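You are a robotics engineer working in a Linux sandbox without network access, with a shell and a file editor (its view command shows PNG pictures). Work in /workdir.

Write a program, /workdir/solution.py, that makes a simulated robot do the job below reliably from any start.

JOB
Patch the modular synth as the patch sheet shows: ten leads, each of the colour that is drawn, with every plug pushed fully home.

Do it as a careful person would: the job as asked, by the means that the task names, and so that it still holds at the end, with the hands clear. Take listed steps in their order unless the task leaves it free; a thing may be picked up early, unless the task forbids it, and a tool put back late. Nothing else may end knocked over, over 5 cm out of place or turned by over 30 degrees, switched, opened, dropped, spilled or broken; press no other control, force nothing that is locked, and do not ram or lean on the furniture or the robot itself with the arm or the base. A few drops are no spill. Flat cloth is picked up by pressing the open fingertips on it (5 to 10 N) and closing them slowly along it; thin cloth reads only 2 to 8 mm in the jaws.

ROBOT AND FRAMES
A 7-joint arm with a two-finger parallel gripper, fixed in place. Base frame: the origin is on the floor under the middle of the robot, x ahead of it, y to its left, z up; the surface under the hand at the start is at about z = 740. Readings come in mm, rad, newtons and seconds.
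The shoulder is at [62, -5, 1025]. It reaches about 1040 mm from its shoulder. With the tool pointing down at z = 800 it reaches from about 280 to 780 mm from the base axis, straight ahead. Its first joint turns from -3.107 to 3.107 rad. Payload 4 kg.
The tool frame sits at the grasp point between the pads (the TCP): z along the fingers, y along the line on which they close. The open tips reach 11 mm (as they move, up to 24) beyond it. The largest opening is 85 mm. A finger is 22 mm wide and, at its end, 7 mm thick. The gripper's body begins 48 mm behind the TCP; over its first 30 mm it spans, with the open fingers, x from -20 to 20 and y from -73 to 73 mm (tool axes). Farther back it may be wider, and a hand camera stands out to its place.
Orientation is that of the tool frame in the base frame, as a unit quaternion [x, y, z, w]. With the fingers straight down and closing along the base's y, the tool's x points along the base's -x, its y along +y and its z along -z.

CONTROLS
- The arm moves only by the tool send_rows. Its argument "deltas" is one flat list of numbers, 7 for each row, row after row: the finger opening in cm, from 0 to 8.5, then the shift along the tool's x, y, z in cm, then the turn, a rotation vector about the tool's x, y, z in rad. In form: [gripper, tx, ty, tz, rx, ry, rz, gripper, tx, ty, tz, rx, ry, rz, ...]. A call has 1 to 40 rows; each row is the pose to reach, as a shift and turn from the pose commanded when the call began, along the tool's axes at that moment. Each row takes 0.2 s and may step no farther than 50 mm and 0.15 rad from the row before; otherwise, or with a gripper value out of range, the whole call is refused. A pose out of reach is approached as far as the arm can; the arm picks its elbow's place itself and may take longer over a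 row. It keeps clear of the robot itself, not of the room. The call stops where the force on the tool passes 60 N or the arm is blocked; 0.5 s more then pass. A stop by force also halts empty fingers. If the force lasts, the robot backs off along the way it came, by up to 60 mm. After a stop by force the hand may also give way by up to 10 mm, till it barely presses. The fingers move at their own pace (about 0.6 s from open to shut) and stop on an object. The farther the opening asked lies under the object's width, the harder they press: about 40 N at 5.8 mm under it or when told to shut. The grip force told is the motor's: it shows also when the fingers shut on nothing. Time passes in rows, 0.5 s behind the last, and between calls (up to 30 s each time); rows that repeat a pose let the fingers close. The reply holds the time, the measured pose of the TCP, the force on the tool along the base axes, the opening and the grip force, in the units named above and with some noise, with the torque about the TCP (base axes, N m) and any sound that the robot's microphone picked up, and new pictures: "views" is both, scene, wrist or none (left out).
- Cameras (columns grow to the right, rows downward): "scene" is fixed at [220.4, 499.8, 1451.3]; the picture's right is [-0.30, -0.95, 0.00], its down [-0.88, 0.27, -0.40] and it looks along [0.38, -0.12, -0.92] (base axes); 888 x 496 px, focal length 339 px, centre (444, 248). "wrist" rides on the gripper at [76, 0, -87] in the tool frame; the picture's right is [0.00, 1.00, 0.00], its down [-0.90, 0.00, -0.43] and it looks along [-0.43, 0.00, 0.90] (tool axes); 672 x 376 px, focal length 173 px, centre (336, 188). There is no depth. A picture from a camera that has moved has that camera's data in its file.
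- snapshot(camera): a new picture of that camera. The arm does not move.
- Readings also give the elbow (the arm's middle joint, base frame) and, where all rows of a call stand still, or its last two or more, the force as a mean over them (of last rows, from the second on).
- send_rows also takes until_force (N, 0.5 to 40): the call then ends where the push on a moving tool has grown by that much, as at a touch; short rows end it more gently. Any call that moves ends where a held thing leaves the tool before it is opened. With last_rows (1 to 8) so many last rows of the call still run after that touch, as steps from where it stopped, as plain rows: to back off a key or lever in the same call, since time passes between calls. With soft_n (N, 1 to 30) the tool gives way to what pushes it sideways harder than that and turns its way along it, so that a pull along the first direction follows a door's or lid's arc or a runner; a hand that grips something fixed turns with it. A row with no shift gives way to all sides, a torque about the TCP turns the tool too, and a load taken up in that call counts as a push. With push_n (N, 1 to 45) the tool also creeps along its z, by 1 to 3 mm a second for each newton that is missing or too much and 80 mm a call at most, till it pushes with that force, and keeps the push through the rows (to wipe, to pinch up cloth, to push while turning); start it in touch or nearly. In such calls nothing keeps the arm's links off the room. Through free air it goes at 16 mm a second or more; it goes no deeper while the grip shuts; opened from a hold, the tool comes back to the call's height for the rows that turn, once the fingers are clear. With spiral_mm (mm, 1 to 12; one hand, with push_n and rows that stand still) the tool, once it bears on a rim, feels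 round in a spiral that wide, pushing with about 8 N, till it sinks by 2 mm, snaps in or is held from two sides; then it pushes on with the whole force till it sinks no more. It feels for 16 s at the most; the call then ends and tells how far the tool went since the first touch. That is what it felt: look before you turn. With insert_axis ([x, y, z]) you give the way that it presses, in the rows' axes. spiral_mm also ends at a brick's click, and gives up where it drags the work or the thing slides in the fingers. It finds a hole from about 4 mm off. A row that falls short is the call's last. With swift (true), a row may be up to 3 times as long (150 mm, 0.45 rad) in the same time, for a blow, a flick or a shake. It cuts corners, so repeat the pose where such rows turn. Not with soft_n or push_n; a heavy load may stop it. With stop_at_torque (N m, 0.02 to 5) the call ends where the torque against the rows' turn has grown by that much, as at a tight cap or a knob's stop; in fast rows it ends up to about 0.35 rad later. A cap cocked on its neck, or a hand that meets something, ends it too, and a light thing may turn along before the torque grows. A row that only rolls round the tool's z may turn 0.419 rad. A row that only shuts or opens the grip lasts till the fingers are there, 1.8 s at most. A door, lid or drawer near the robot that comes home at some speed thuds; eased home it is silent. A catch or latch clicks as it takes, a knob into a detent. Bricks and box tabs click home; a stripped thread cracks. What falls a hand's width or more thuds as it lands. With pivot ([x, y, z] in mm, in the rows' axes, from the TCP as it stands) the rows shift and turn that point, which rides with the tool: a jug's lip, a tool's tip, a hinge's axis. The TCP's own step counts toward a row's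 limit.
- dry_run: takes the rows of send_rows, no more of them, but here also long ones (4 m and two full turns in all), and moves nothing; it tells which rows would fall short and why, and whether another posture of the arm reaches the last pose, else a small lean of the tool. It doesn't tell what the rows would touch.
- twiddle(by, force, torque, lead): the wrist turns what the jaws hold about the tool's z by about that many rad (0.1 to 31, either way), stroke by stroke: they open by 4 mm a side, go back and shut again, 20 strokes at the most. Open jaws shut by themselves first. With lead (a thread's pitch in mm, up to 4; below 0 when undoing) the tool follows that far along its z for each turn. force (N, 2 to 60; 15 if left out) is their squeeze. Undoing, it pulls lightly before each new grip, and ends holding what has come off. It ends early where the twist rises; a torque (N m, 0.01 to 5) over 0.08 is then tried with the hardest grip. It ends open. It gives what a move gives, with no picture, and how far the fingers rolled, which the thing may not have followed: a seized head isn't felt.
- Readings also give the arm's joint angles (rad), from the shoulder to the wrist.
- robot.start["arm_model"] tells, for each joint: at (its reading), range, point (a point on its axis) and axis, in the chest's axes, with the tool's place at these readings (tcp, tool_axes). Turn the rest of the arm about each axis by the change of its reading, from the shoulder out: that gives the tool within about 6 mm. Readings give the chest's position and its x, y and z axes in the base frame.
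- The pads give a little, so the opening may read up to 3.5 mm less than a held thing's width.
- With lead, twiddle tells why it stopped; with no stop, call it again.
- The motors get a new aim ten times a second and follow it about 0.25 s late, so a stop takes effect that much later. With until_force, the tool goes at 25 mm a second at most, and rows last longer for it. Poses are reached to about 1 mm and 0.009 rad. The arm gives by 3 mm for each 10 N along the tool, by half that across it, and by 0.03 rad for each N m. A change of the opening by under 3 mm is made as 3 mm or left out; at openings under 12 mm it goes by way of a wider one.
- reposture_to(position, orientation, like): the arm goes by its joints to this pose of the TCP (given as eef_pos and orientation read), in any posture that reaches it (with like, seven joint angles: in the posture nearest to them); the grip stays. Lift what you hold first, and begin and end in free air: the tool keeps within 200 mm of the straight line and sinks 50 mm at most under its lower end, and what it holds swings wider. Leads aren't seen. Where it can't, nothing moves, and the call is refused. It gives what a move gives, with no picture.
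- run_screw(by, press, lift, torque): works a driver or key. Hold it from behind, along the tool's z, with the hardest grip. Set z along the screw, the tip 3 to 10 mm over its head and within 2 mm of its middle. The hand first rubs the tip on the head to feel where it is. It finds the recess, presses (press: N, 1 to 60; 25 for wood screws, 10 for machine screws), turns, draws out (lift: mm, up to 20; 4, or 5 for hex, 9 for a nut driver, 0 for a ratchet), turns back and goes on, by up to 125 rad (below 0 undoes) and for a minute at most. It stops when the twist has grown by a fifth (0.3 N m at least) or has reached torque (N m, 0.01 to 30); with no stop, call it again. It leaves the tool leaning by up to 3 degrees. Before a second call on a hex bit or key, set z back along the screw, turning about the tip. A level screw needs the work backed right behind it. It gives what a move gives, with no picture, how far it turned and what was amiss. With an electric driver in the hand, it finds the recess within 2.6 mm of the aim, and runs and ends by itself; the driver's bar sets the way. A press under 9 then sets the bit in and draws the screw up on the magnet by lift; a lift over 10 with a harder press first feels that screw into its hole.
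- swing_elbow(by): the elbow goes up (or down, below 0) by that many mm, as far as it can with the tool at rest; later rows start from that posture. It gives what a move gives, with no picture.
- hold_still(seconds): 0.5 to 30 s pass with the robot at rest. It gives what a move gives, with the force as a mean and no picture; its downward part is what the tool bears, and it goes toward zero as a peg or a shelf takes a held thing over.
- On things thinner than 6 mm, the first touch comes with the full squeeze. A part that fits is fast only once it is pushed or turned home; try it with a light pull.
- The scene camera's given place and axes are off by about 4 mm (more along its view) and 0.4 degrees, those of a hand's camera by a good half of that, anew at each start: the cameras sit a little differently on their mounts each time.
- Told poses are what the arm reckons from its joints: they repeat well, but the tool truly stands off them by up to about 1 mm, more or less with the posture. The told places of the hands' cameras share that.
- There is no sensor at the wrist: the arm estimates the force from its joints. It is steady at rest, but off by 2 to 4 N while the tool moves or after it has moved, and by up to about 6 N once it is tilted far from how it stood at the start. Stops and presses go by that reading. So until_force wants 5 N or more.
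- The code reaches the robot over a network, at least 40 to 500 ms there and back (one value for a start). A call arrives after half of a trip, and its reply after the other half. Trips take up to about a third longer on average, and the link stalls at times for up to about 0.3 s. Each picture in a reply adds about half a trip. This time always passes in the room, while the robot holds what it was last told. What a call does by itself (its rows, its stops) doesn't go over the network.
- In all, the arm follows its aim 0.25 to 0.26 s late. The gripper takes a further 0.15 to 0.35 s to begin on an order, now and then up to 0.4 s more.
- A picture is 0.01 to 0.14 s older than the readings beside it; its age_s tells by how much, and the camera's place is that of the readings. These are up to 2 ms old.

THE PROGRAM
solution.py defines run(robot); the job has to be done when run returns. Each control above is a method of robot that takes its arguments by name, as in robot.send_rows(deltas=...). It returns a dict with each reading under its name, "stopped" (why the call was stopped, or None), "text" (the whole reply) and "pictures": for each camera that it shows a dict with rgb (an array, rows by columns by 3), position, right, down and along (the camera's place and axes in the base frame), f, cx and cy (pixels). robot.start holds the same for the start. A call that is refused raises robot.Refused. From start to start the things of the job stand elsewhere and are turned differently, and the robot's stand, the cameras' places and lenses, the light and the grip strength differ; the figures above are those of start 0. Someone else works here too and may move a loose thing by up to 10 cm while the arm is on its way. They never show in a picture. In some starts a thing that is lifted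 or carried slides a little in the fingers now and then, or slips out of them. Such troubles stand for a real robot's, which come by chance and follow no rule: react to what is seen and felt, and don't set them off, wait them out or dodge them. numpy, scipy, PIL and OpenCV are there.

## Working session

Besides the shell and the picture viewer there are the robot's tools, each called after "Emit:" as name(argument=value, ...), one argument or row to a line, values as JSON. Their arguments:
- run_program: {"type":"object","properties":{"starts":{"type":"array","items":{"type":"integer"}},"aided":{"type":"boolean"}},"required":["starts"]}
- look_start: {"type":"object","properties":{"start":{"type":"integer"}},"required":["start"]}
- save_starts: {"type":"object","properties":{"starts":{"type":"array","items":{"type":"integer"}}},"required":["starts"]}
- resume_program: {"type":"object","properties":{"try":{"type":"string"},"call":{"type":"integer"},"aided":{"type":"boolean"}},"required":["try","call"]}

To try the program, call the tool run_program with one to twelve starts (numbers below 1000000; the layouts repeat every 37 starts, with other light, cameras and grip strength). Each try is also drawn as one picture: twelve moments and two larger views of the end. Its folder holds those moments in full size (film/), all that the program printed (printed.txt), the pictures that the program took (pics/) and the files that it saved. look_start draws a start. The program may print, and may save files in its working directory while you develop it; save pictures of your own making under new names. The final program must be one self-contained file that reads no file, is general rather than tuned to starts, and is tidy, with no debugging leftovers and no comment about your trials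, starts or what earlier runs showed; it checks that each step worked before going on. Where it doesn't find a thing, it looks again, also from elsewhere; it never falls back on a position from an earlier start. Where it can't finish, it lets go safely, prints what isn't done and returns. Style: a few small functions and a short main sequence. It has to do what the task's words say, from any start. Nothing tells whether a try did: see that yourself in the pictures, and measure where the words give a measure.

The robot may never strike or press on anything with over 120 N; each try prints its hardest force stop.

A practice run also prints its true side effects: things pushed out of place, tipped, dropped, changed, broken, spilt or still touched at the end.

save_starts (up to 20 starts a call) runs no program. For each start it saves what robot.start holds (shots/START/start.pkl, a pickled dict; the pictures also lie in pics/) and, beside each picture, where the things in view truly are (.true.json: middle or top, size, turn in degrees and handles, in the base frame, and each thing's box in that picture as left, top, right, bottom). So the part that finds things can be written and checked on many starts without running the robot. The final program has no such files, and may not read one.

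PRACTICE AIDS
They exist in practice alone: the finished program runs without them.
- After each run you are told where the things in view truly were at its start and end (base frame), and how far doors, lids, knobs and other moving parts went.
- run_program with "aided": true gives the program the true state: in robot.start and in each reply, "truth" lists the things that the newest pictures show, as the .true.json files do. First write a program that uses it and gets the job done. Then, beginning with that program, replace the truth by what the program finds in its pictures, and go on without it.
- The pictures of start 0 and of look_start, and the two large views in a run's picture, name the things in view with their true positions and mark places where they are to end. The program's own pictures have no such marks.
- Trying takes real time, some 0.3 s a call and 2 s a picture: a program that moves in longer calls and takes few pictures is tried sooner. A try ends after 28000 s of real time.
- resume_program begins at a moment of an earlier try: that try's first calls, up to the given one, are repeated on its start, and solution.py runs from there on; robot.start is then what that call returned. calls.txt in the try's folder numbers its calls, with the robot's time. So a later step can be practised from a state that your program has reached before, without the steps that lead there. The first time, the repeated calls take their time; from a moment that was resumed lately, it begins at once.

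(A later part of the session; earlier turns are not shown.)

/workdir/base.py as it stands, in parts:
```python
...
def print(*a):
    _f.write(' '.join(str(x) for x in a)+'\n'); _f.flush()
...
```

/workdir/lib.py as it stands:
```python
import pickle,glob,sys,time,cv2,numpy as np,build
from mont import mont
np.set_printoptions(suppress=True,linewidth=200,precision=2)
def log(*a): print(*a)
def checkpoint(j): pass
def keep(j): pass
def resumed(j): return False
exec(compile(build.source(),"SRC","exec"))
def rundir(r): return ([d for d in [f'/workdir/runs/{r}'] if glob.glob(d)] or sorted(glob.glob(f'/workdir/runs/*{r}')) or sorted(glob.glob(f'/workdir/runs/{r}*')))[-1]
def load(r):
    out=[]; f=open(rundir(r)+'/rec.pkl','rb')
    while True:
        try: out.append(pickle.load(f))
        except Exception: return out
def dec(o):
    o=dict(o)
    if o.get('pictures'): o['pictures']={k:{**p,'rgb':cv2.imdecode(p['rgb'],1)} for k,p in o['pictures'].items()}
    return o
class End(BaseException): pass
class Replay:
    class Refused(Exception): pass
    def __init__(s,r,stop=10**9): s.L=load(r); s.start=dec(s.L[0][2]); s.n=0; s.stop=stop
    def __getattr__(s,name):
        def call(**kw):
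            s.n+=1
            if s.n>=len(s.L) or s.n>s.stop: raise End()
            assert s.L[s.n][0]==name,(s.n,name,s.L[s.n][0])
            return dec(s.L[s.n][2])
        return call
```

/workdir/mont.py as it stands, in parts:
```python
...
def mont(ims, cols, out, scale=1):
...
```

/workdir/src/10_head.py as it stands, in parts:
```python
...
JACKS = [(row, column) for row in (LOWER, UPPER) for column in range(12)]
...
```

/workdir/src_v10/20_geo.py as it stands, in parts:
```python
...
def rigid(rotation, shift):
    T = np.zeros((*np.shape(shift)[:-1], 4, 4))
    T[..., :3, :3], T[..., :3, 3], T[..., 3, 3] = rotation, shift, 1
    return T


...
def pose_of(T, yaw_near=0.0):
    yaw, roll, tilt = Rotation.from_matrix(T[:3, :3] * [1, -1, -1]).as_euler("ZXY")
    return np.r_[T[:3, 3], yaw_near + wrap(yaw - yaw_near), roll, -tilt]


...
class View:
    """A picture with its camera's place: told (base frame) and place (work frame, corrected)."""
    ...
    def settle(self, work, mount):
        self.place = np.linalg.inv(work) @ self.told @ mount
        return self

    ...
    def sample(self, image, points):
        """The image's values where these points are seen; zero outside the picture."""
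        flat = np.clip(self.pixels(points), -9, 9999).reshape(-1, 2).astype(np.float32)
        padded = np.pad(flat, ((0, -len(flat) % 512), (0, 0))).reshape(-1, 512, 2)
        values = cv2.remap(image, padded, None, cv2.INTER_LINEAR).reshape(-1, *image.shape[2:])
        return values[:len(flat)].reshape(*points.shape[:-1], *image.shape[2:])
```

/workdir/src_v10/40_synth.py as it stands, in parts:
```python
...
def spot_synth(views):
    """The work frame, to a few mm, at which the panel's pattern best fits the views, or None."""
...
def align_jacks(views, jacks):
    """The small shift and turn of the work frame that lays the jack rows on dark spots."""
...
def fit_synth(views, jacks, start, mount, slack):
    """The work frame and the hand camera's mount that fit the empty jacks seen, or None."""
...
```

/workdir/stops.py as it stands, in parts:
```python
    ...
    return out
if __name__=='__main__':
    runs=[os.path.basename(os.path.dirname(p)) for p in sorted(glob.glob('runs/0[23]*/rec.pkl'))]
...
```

```bash
cd /workdir; cat runs/036_start25/pics/010_wrist.json; cat > fp.py <<'EOF'
from cordlib import *
import json,os,re
def calls(run): return sorted(int(os.path.basename(f).split('_')[0]) for f in glob.glob(f'runs/{run}/pics/*_wrist.png'))
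def raw(run,n,cam='wrist'):
    j=json.load(open(f'runs/{run}/pics/{n:03d}_{cam}.json')); j=dict(j); j['rgb']=cv2.imread(f'runs/{run}/pics/{n:03d}_{cam}.png')[...,2::-1].copy(); return View(j)
def frames(run):
    f=f'runs/{run}/frames.pkl'
    if not os.path.exists(f):
        cs=calls(run); work=spot_synth([raw(run,1,'scene'),raw(run,2)]); vs=[raw(run,n).settle(work,np.eye(4)) for n in cs[2:8]]
        work,mount=fit_synth(vs,JACKS,work@align_jacks(vs,JACKS),np.eye(4),1.0)
        table=np.mgrid[-200:-40:5,-200:200:5,0:1].reshape(3,-1).T; v=vs[3].settle(work,mount)
        pickle.dump((work,mount,np.median(v.sample(v.rgb,table),0)),open(f,'wb'))
    return pickle.load(open(f,'rb'))
def vw(run,n):
    w,m,g=frames(run); v=raw(run,n).settle(w,m); v.grey=g; return v
CAM=rigid(np.array([[0,1,0],[-.902,0,-.431],[-.431,0,.902]]).T,(76,0,-87))
def hand(v):
    p=pose_of(v.place@np.linalg.inv(CAM)); return np.r_[p[:3],np.degrees(p[3:])].round()
def sheet(run,ns,cols,s,crop=None):
    ims=[]
    for n in ns:
        v=vw(run,n); im=v.rgb[...,::-1].copy()
        if crop: im=im[crop[1]:crop[3],crop[0]:crop[2]].copy()
        cv2.putText(im,f'{n} '+' '.join(str(int(x)) for x in hand(v)),(4,14),0,.45,(255,0,255),1); ims.append(im)
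    mont(ims,cols,'v/a.png',s)
if __name__=='__main__':
    run=sys.argv[1]; a,b=int(sys.argv[2]),int(sys.argv[3])
    for n in calls(run):
        if a<=n<=b:
            h=hand(vw(run,n))
            print(n,'.' if abs(h[2]-215)<4 else h,end=' ' if abs(h[2]-215)<4 else '\n')
EOF
python3 fp.py 036_start25 880 1014; echo; python3 fp.py 036_start29 940 1749 | sed 's/\([0-9]* \. \)\{2,\}/S /'
```

```text
{"position": [458.3, 345.6, 1013.4], "right": [0.9864, -0.1647, 0.0065], "down": [-0.1636, -0.9831, -0.0823], "along": [0.0199, 0.0801, -0.9966], "f": 173.0, "cx": 336.0, "cy": 188.0, "age_s": 0.022}fit [-0.19  1.07 -0.49 -0.   -0.27  0.48 -2.    0.   -0.   -0.  ] 108 0.07
881 [-161.  -81.   91.   36.   23.    0.]
883 [-202.  -26.   90.   36.  -23.    0.]
899 . 901 . 903 . 905 . 907 . 909 . 911 . 914 . 916 . 918 . 920 . 922 . 924 . 928 [-124.  -93.   88. -124.   -0.   32.]
930 [-151.  -75.   83. -124.   23.   32.]
933 [ -98. -110.   82. -123.  -23.   33.]
940 [-123.  -89.   87. -123.    0.   36.]
953 . 955 . 957 . 959 . 961 . 963 . 967 [  28. -478.   79.   -7.    0.   47.]
969 [  25. -506.   74.   -7.   23.   47.]
978 [-110. -477.  282.   -6.   -0.   47.]
990 . 993 . 995 . 997 . 999 . 1001 . 1004 [-170. -177.   79. -120.    0.   45.]
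1006 [-195. -163.   74. -120.   23.   46.]
1009 [-146. -190.   74. -120.  -23.   46.]

fit [ 0.55 -0.98  0.15  0.01 -0.25 -1.28  0.03 -0.    0.   -0.  ] 91 0.1
942 [-77. -93.  92. -78.  -0.  23.]
S 966 [  48. -433.   93.  -29.   -0.   11.]
968 [  32. -462.   85.  -29.   23.   12.]
970 [  64. -403.   86.  -29.  -23.   11.]
S 1000 [-162. -416.   79.  -14.   -0.   44.]
1002 [-168. -443.   75.  -14.   23.   44.]
1011 [-109. -409.  280.  -23.    0.   47.]
S 1042 [-190. -123.   76. -134.   -0.   48.]
1044 [-210. -104.   71. -135.   23.   48.]
1046 [-171. -141.   70. -134.  -23.   48.]
1053 [-190. -123.   75. -134.   -0.   48.]
S 1078 [  49. -468.   87.  -16.    0.   30.]
1080 [  40. -499.   81.  -16.   23.   30.]
1091 [-107. -464.  281.  -14.   -0.   48.]
S 1120 [-187. -163.   78. -131.   -0.   46.]
1122 [-208. -144.   72. -130.   23.   46.]
1124 [-166. -181.   72. -130.  -23.   46.]
1131 [-185. -162.   75. -131.   -0.   48.]
S 1158 [-180.   30.   95. -136.    0.    1.]
1160 [-203.   55.   88. -136.   23.    1.]
1163 [-167.   17.   92. -135.  -13.    1.]
S 1192 [-175.   40.   94.   35.   -0.  -12.]
1194 [-164.   24.   91.   35.   12.  -12.]
1196 [-194.   68.   87.   35.  -23.  -12.]
S 1225 [-138.  -16.   93.   11.    0.    0.]
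1227 [-132.  -49.   86.   11.   23.    0.]
1229 [-144.   17.   86.   11.  -23.    0.]
S 1260 [-126.  -43.   72. -112.    0.  -52.]
1262 [-138.  -39.   71. -113.   13.  -51.]
1264 [-106.  -52.   67. -113.  -23.  -52.]
S 1296 [-153.  -19.   93.   17.   -0.    0.]
1298 [-143.  -51.   86.   17.   23.    0.]
1300 [-162.   13.   86.   17.  -23.    0.]
1310 [-203.  -59.   41. -143.   -0.   35.]
S 1334 [-143.  -41.   90. -127.    0.  -26.]
1336 [-117.  -62.   84. -127.  -23.  -26.]
S 1376 [-124.  -18.   94. -138.    0.   -3.]
1378 [-146.    7.   86. -138.   23.   -3.]
1381 [-102.  -43.   88. -138.  -23.   -3.]
S 1419 [-109.  102.  180.  -12.   -0.   11.]
1421 [-115.   71.  173.  -12.   23.   11.]
1423 [-102.  133.  173.  -12.  -23.   11.]
S 1460 [-79.  94. 191.  11.   0.  16.]
1462 [-73.  64. 185.  11.  23.  16.]
1464 [-85. 124. 185.  11. -23.  16.]
S 1533 [-118.  148.  173.  -80.   -0.   33.]
1535 [-144.  143.  167.  -80.   23.   33.]
S 1577 [-94. 108. 197. -11.  -0.  12.]
1579 [-98.  77. 190. -10.  23.  12.]
1581 [-87. 138. 190. -11. -23.  12.]
S 1619 [-55. 106. 206.   8.   0.   8.]
1621 [-51.  75. 200.   8.  23.   8.]
1623 [-59. 136. 200.   8. -23.   8.]
S 1652 [-150.   93.   82.   97.   -0.   40.]
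1654 [-133.   95.   80.   97.   12.   40.]
1656 [-166.   90.   81.   97.  -13.   40.]
1663 [-150.   93.   82.   97.   -0.   41.]
S 1689 [-121.  -14.   92.   35.   -0.    0.]
1691 [-101.  -42.   85.   35.   23.    1.]
1693 [-139.   14.   85.   35.  -23.    0.]
S 1723 [-106.  -57.   94. -128.   -0.   -9.]
1725 [ -91.  -68.   92. -128.  -13.  -10.]
S 
```

```bash
cd /workdir; python3 fp.py 036_start25 1000 2000; echo; python3 - <<'EOF'
from fp import *
cs=calls('036_start25'); print(cs[-30:])
sheet('036_start25',cs[-24:],4,0.6)
EOF
```

```text
1001 . 1004 [-170. -177.   79. -120.    0.   45.]
1006 [-195. -163.   74. -120.   23.   46.]
1009 [-146. -190.   74. -120.  -23.   46.]
1016 [-168. -174.   78. -121.    0.   48.]
1029 . 1031 . 1033 . 1035 . 1037 . 1039 . 1041 [-168.   22.   97.   24.    0.    0.]
1043 [-154.  -10.   91.   24.   23.    0.]
1046 [-183.   54.   91.   24.  -23.    1.]
1061 [ -71. -425.  219.   -1.   -0.    9.]
1063 [ -94. -330.  222.   -1.   -1.    9.]
1067 . 1069 . 1071 . 1073 . 1075 . 1077 . 
[967, 969, 978, 990, 993, 995, 997, 999, 1001, 1004, 1006, 1009, 1016, 1029, 1031, 1033, 1035, 1037, 1039, 1041, 1043, 1046, 1061, 1063, 1067, 1069, 1071, 1073, 1075, 1077]
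```

View /workdir/v/a.png

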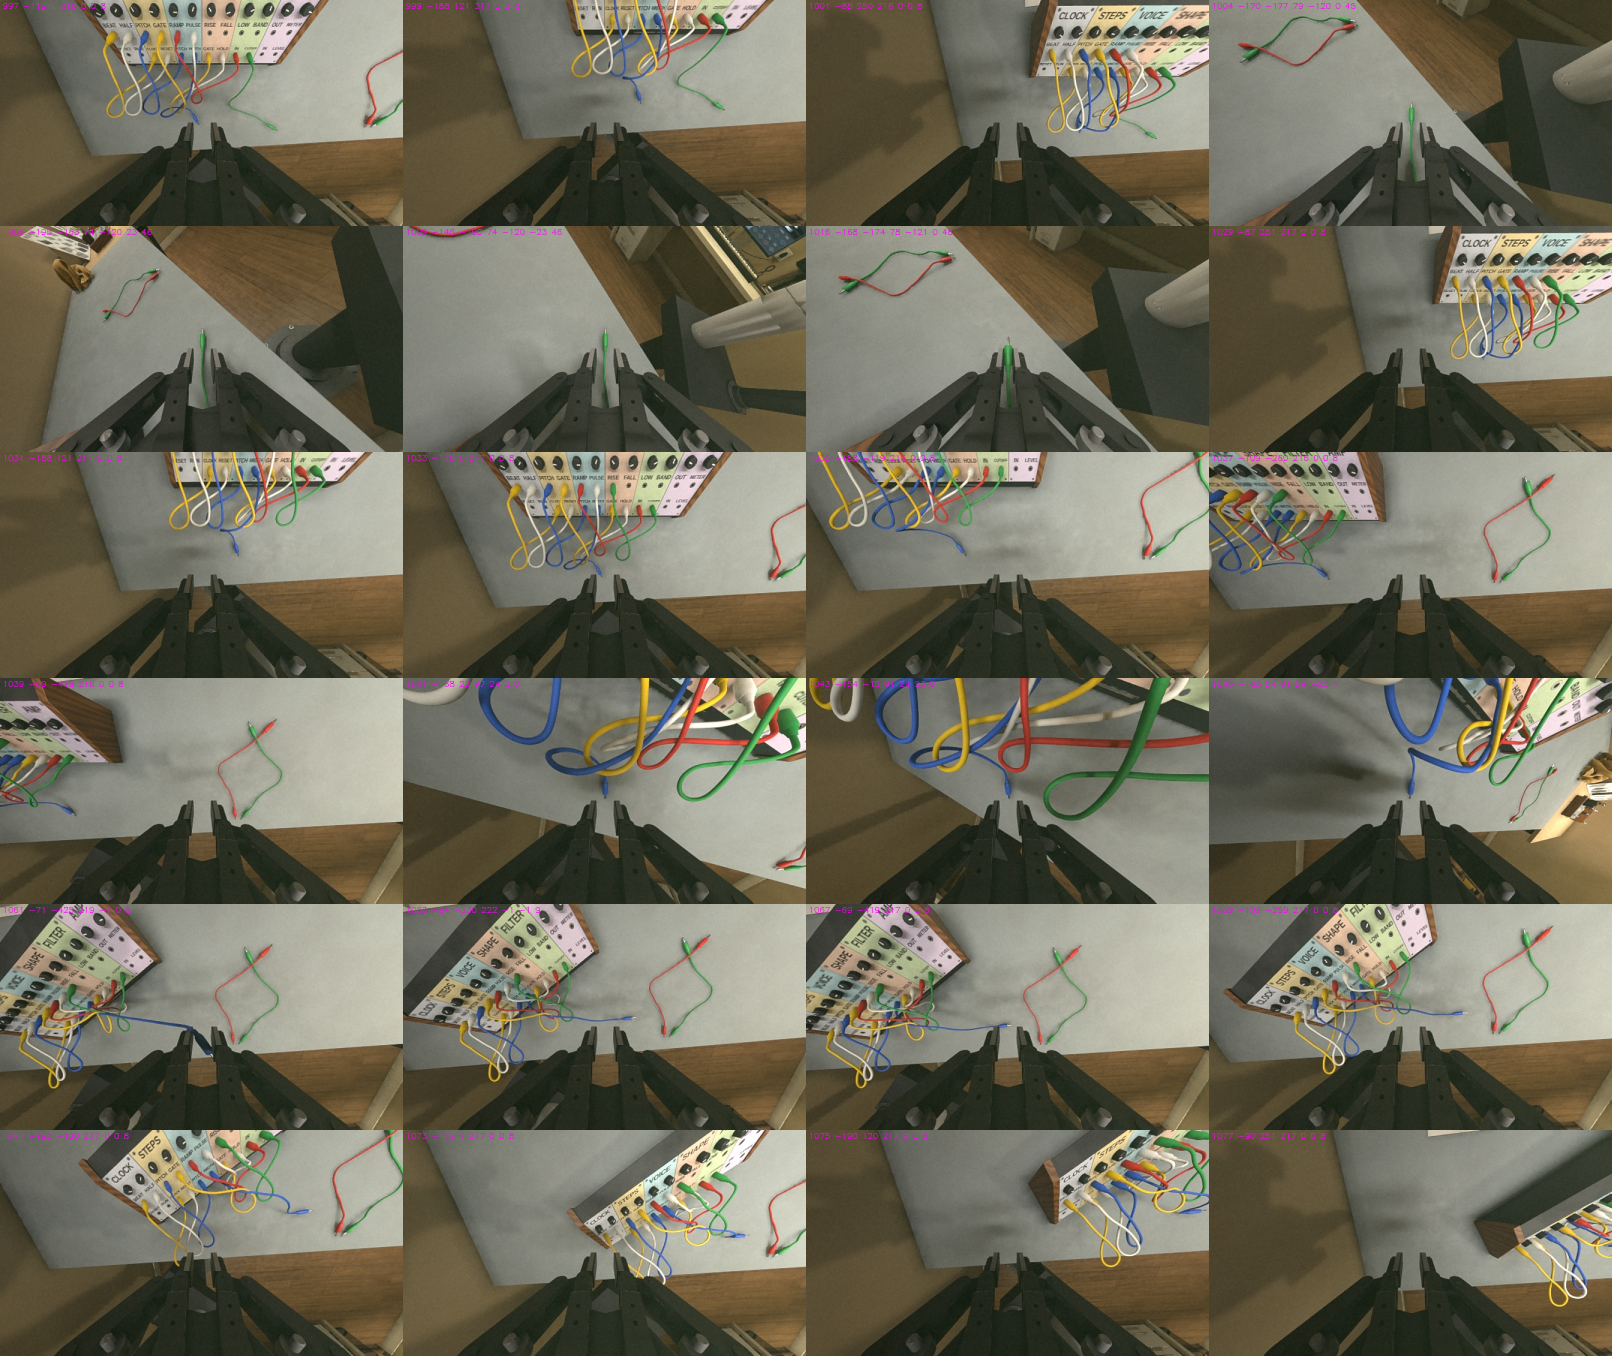

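```bash
cd /workdir; python3 - <<'EOF'
from fp import *
run='036_start29'; cs=calls(run)
def mid(n):  # the lookout over the middle in the survey before call n
    c=[k for k in cs if k<n][-14:]
    c=[k for k in c if np.linalg.norm(hand(vw(run,k))[:3]-(-120,0,216))<8]
    return c[-1]
ns=[]
for n in (1120,1158,1192,1225,1260,1296,1334,1376,1419,1460,1533,1577): ns+=[mid(n),n]
sheet(run,ns,6,0.72,(130,0,520,300))
print([ (n,hand(vw(run,n))) for n in cs if n>1725 and abs(hand(vw(run,n))[2]-216)>5])
EOF
```

```text
[(1762, array([-102.,  -51.,   93., -128.,   -0.,   -4.])), (1764, array([-117.,  -40.,   91., -128.,   12.,   -4.])), (1766, array([ -76.,  -72.,   86., -128.,  -23.,   -4.])), (1795, array([-111.,  -81.,   89., -123.,   -0.,  -24.])), (1797, array([ -83.,  -99.,   83., -123.,  -23.,  -24.]))]
```

View /workdir/v/a.png

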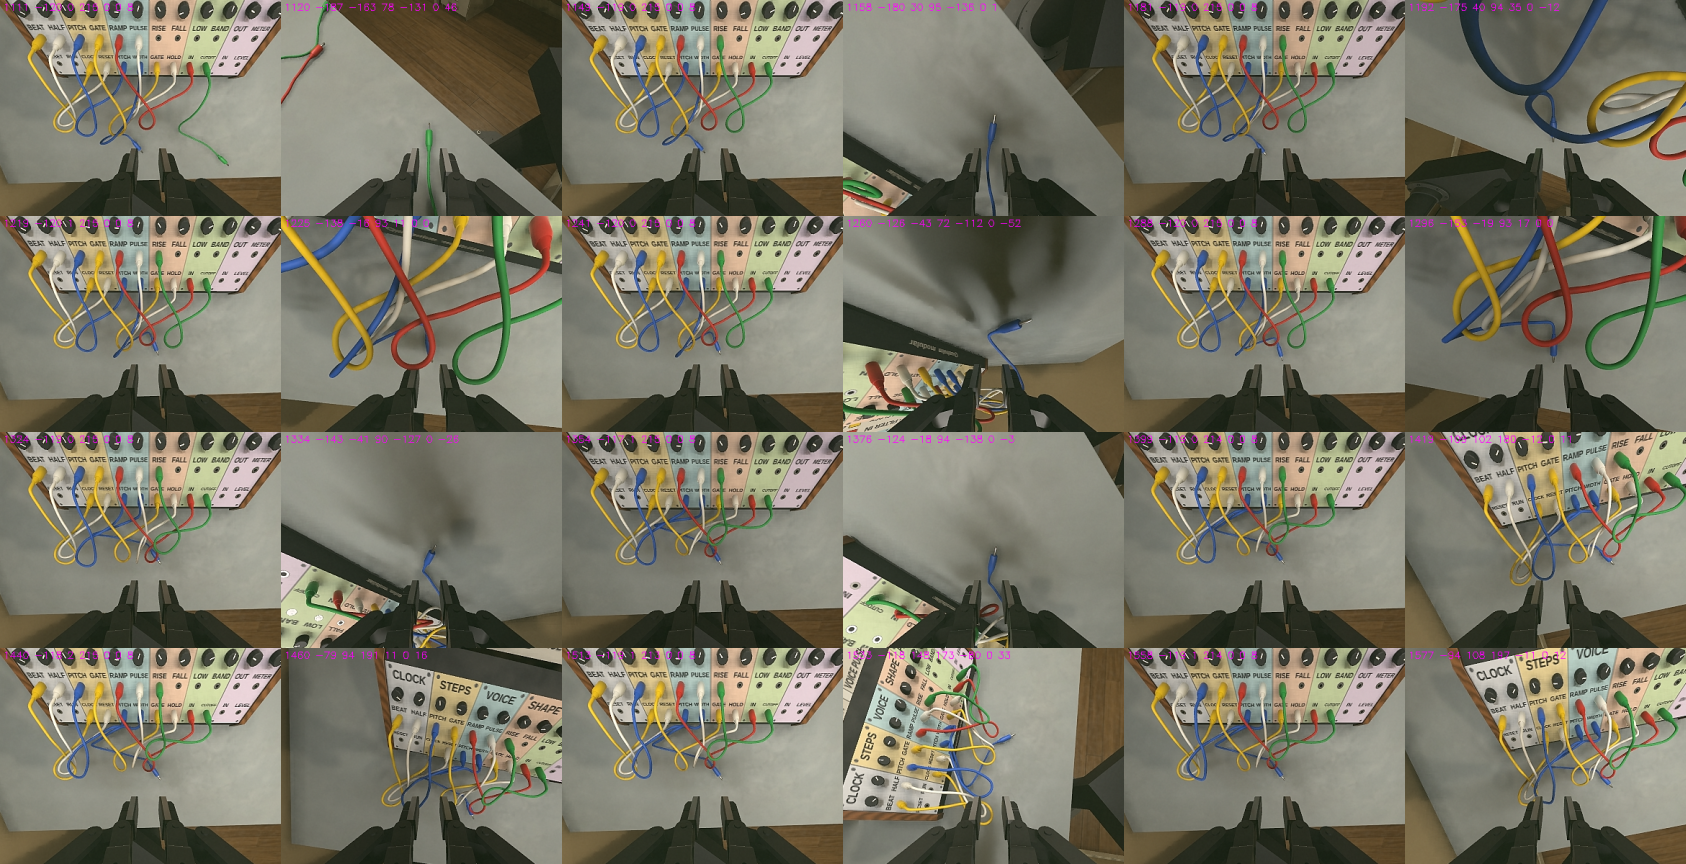

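```bash
cd /workdir; python3 - <<'EOF'
from fp import *
ims=[]
for run,last in (('036_start29',1158),('036_start25',1041)):
    cs=calls(run); mids=[k for k in cs if k<last and k>450 and np.linalg.norm(hand(vw(run,k))[:3]-(-120,0,216))<8][-12:]
    for n in mids:
        im=vw(run,n).rgb[20:270,150:520,::-1].copy(); cv2.putText(im,f'{run[-2:]} {n}',(4,14),0,.5,(255,0,255),1); ims.append(im)
mont(ims,6,'v/a.png',0.76)
EOF
for d in runs/024_* runs/025_* runs/034_*; do echo $d $(grep -A2 "STEP blue (1, 9)" $d/dbg.txt | grep -m1 "loose blue" | cut -d']' -f2- | cut -c1-60) n=$(grep -c "STEP blue (1, 9)" $d/dbg.txt); done
```

```text
runs/024_start14 loose blue [-142.97 -58.4 6.95 -2.1 0.48] n=5
runs/024_start21 loose blue [-190.55 -106.16 5.5 -1.99 0.45] n=1
runs/024_start22 loose blue [-196.75 -85.77 5.79 -2.1 0.46] n=1
runs/024_start271 loose blue [-158.57 -122.54 7.32 -1.77 0.45] n=1
runs/024_start40 loose blue [-127.81 25.78 9.46 -2.27 0.53] n=8
runs/024_start42 loose blue [-166.86 -73.93 8.94 -1.83 0.48] n=1
runs/024_start43 loose blue [-194.09 -103.08 6.43 -2.03 0.48] n=1
runs/024_start52 loose blue [-213.39 -89.59 7.54 -2.17 0.5 ] n=1
runs/024_start53 loose blue [-212.44 -102.35 6.82 -2.2 0.46] n=1
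runs/024_start54 loose blue [-205.44 -4.22 5.91 -2.67 0.49] n=1
runs/024_start84 loose blue [-172.02 -66.06 9.02 -1.95 0.53] n=1
runs/024_start93 loose blue [-237.42 -108.39 8.52 -2.27 0.46] n=1
runs/025_start118 loose blue [-190.06 -99.49 6.32 -2.05 0.55] n=1
runs/025_start74 loose blue [-197.19 -100.41 6.57 -2.12 0.42] n=1
runs/025_start75 loose blue [-181.45 -117.88 5.36 -1.97 0.53] n=1
runs/025_start76 loose blue [-158.82 -118.87 6.55 -2.01 0.56] n=1
runs/025_start78 loose blue [-151.42 28. 6.7 -3.14 0.49] n=2
runs/025_start82 loose blue [-183.57 -79.85 6.81 -1.98 0.43] n=1
runs/025_start83 n=0
runs/025_start85 loose blue [-195.53 -101.38 6.07 -2.05 0.53] n=1
runs/025_start87 loose blue [-217.04 -75.07 6.54 -2.25 0.43] n=1
runs/025_start92 loose blue [-194.75 -114.67 6.07 -2.07 0.53] n=1
runs/025_start94 loose blue [-135.49 -64.95 7.23 -1.15 0.57] n=1
runs/025_start97 loose blue [-118.41 -113.58 8.34 -1.51 0.6 ] n=1
runs/034_start113 loose blue [ -85.6 -155.19 8.33 -1.32 0.47] n=2
runs/034_start115 n=0
runs/034_start117 loose blue [-166.45 -76.08 8.37 -1.86 0.51] n=1
runs/034_start120 loose blue [-166.72 -51.78 5.37 -2.16 0.58] n=1
runs/034_start121 loose blue [-184.24 -99.73 5.94 -1.99 0.53] n=1
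runs/034_start123 loose blue [-190.54 -110.27 6.56 -2.08 0.5 ] n=1
runs/034_start125 loose blue [-221.58 -79.2 5.98 -2.27 0.56] n=1
runs/034_start129 loose blue [-213.95 -55.98 6.76 -2.2 0.53] n=1
runs/034_start131 loose blue [-164.36 -66.34 6.34 -1.86 0.5 ] n=1
runs/034_start134 loose blue [-179.87 8.28 8.76 -2.15 0.53] n=1
runs/034_start135 loose blue [-208.04 -135.63 7.15 -2.76 0.54] n=1
runs/034_start155 loose blue [-205.11 -77.53 6.6 -2.15 0.5 ] n=1
```

View /workdir/v/a.png

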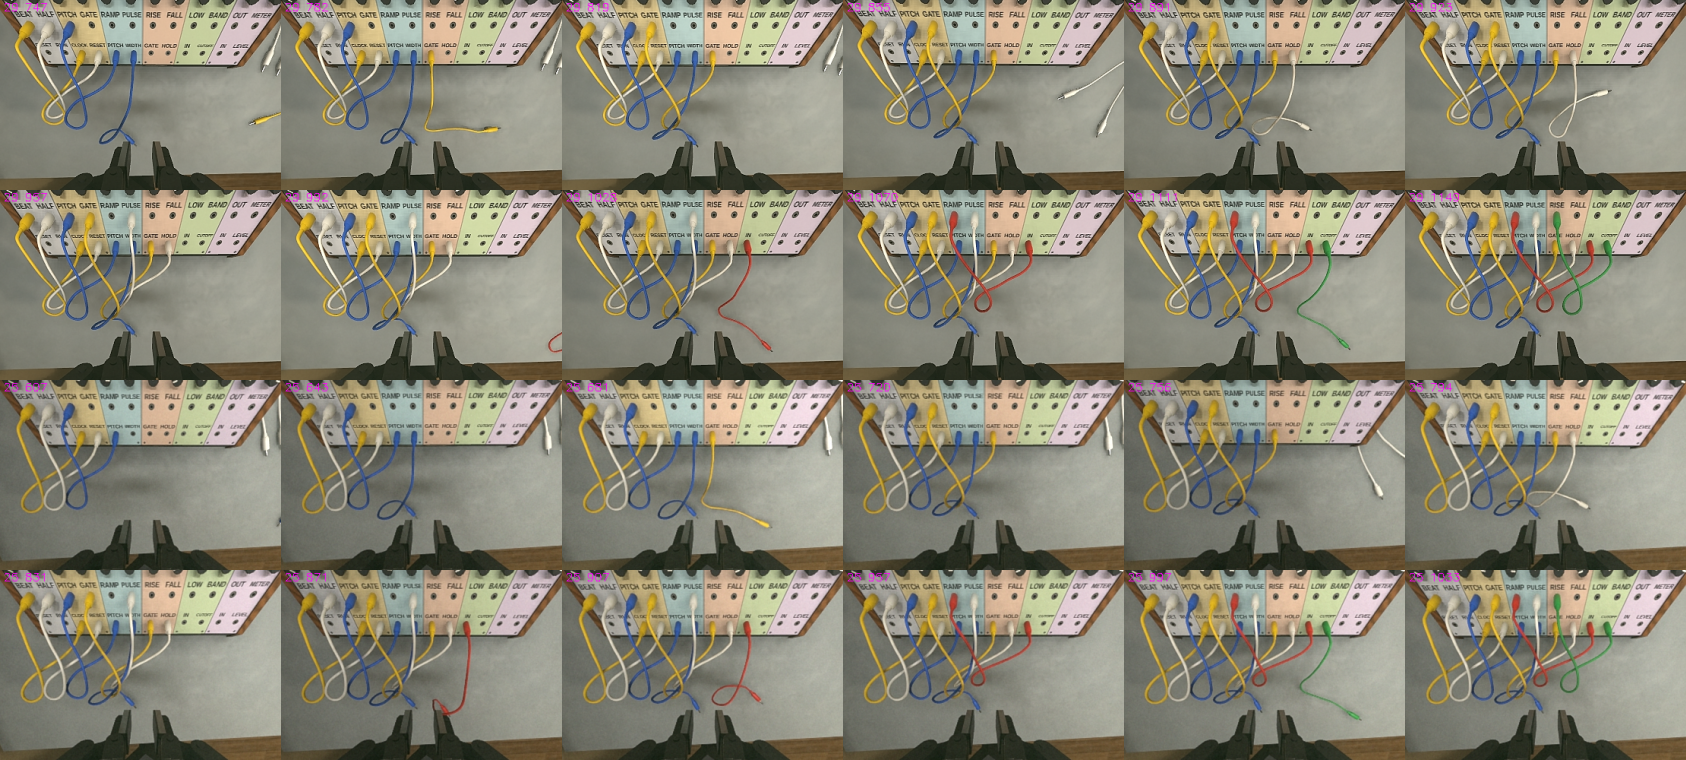

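```bash
cd /workdir; cat build.py; cat > t73.py <<'EOF'
from rp import *
import glob,os
for d in sorted(glob.glob('runs/024_*')+glob.glob('runs/025_*')+glob.glob('runs/034_*')):
    out=[]
    for s in sorted(int(f.split('_')[-1][:-4]) for f in glob.glob(d+'/cords_*.pkl')):
        c=pickle.load(open(f'{d}/cords_{s}.pkl','rb'))
        c=c if isinstance(c,dict) else [x for x in c if isinstance(x,dict)][0]
        if (0,5) in c and (1,9) not in c: out.append(c[0,5][-1][:2])
    if out: print(d[5:],*[f'{a:.0f},{b:.0f}' for a,b in out[:10]])
EOF
python3 t73.py
```

```text
import os,sys,glob,re
def source(dev=True,main=None):
    fs=sorted(glob.glob('/workdir/src/*.py'))
    s=''.join(open(f).read() for f in fs)
    if not dev:
        return ''.join(l for l in s.splitlines(True) if '#DEV' not in l)
    s+='\n'+(open(main).read() if main else '')
    return s
if __name__=='__main__':
    if sys.argv[1]=='final': s=source(False)
    else: s=f'_RESUME={os.environ.get("RESUME")!r}\n'+open('dev_head.py').read()+source(True,sys.argv[2] if len(sys.argv)>2 else None)+'\n_run=run\ndef run(robot):\n    import traceback\n    try: _run(Rec(robot))\n    except Exception: log(traceback.format_exc()); print("CRASH")\n'
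    compile(s,'s','exec'); open('solution.py','w').write(s)
024_start14 -147,-60 -144,-57 -143,-54 -143,-58 -143,-59 -142,-54 -143,-62 -142,-59 -142,-59 -143,-56
024_start21 -192,-108 -192,-104 -189,-105 -190,-107 -187,-106 -190,-106 -185,-106 -190,-107 -191,-105 -191,-106
024_start22 -196,-86 -195,-86 -196,-87 -196,-85 -195,-86 -196,-86 -195,-85 -197,-86 -196,-86 -194,-84
024_start271 -188,-110 -187,-111 -187,-108 -186,-110 -188,-110 -188,-108 -188,-106 -187,-105 -162,-125 -155,-103
024_start40 -211,-65 -200,-60 -166,-20 -167,-20 -167,-22 -165,-20 -167,-18 6,104 4,106 4,105
024_start42 -211,-140 -47,57 -169,-80 -158,-50 -167,-59 -66,79 -192,-145 -164,-59 -156,-52 -171,-79
024_start43 -198,-107 -199,-105 -196,-106 -195,-104 -196,-105 -192,-102 -195,-103 -194,-103 -195,-105 -193,-106
024_start52 -216,-97 -215,-98 -215,-97 -216,-96 -216,-95 -213,-94 -213,-91 -211,-92 -211,-90 -212,-91
024_start53 -214,-107 -213,-106 -214,-106 -215,-105 -215,-104 -214,-106 -214,-102 -211,-103 -214,-102 -213,-103
024_start54 -209,-6 -206,-5 -207,-5 -208,-6 -208,-8 -206,-5 -206,-4 -209,-5 -207,-3 -208,-5
024_start84 -207,-103 -126,-66 -172,-64 -170,-67 -171,-62 -171,-66 -170,-65 -172,-64 -170,-63 -172,-65
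024_start93 -237,-108 -239,-109 -238,-110 -237,-108 -239,-110 -239,-109 -236,-108 -236,-108 -237,-107 -236,-107
025_start118 -195,-103 -113,-17 -194,-102 -194,-101 -192,-101 -190,-99 -188,-99 -189,-99 -188,-99 -188,-100
025_start74 -197,-104 -78,28 -196,-101 -196,-101 -198,-100 -198,-99 -198,-102 -198,-102 -198,-100 -196,-101
025_start75 -182,-119 -181,-118 -181,-116 -183,-117 -134,-12 -181,-117 -181,-119 -180,-116 -181,-116 -182,-117
025_start76 -202,-97 -205,-96 -70,22 -197,-95 -193,-96 -193,-94 -148,-55 -156,-134 -156,-135 -160,-119
025_start78 -173,16 -169,19 -155,22 -157,25 -151,25 -151,28 -148,26 -143,28 -43,98 -141,28
025_start82 -201,-99 -202,-101 -202,-100 -202,-101 -202,-104 -184,-83 -186,-82 -184,-80 -185,-84 -185,-84
025_start83 -168,5 -167,5 -168,5 -170,7 -166,6 -168,5 -168,6 -165,8 -168,5 -166,8
025_start85 -196,-106 -195,-103 -195,-100 -195,-101 -195,-101 -196,-103 -196,-102 -195,-100 -195,-101 -194,-102
025_start87 -223,-78 -222,-79 -223,-80 -219,-77 -218,-77 -219,-75 -218,-78 -217,-77 -216,-75 -219,-76
025_start92 -195,-118 -194,-118 -194,-116 -193,-115 -196,-116 -195,-115 -193,-116 -193,-115 -195,-114 -194,-114
025_start94 -198,-97 -199,-98 -201,-99 -8,42 -129,-59 -130,-57 -130,-58 -131,-56 -132,-59 -130,-58
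025_start97 -119,-121 -117,-121 -117,-119 -118,-120 -117,-117 -119,-115 -117,-112 -117,-112 -117,-113 -120,-113
034_start113 -206,-108 -203,-103 -113,-121 -112,-60 -91,-165 -86,-158 -85,-157 -87,-154 -88,-155 -89,-142
034_start117 -18,43 -115,56 -170,-64 -212,-140 -31,157 1,46 -171,-85 -163,-60 -163,-62 -162,-54
034_start120 -183,-32 -182,-31 -182,-33 -182,-34 -182,-36 -181,-35 -182,-35 -183,-36 -179,-33 -182,-34
034_start121 -192,-106 -189,-100 -189,-100 -189,-100 -183,-99 -184,-99 -184,-99 -183,-97 -185,-102 -184,-99
034_start123 -196,-116 -195,-115 -192,-116 -191,-112 -189,-108 -190,-110 -193,-112 -189,-109 -191,-108 -190,-111
034_start125 -226,-85 -225,-83 -219,-80 -219,-80 -222,-80 -222,-79 -222,-77 -221,-80 -222,-79 -220,-77
034_start129 -229,-67 -230,-67 -229,-65 -227,-65 -229,-66 -216,-53 -213,-55 -215,-55 -214,-57 -214,-55
034_start131 -192,-101 -194,-101 -190,-100 -191,-100 -192,-100 -192,-101 -193,-102 -191,-98 -186,-94 -142,24
034_start134 -180,5 -178,7 -1,106 26,105 0,106 5,105 8,106 6,105 29,104 4,105
034_start135 -214,-138 -209,-139 -209,-138 -208,-138 -208,-137 -207,-137 -207,-137 -205,-136 -205,-135 -205,-135
034_start155 -213,-87 -214,-88 -212,-85 -212,-87 -214,-87 -213,-85 -206,-76 -204,-78 -204,-77 -206,-79
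```

Emit:
save_starts(
  starts=[25,29,34],
)

```text
shots/25: start.pkl, pics/000_scene.true.json, pics/000_wrist.true.json
shots/29: start.pkl, pics/000_scene.true.json, pics/000_wrist.true.json
shots/34: start.pkl, pics/000_scene.true.json, pics/000_wrist.true.json
```

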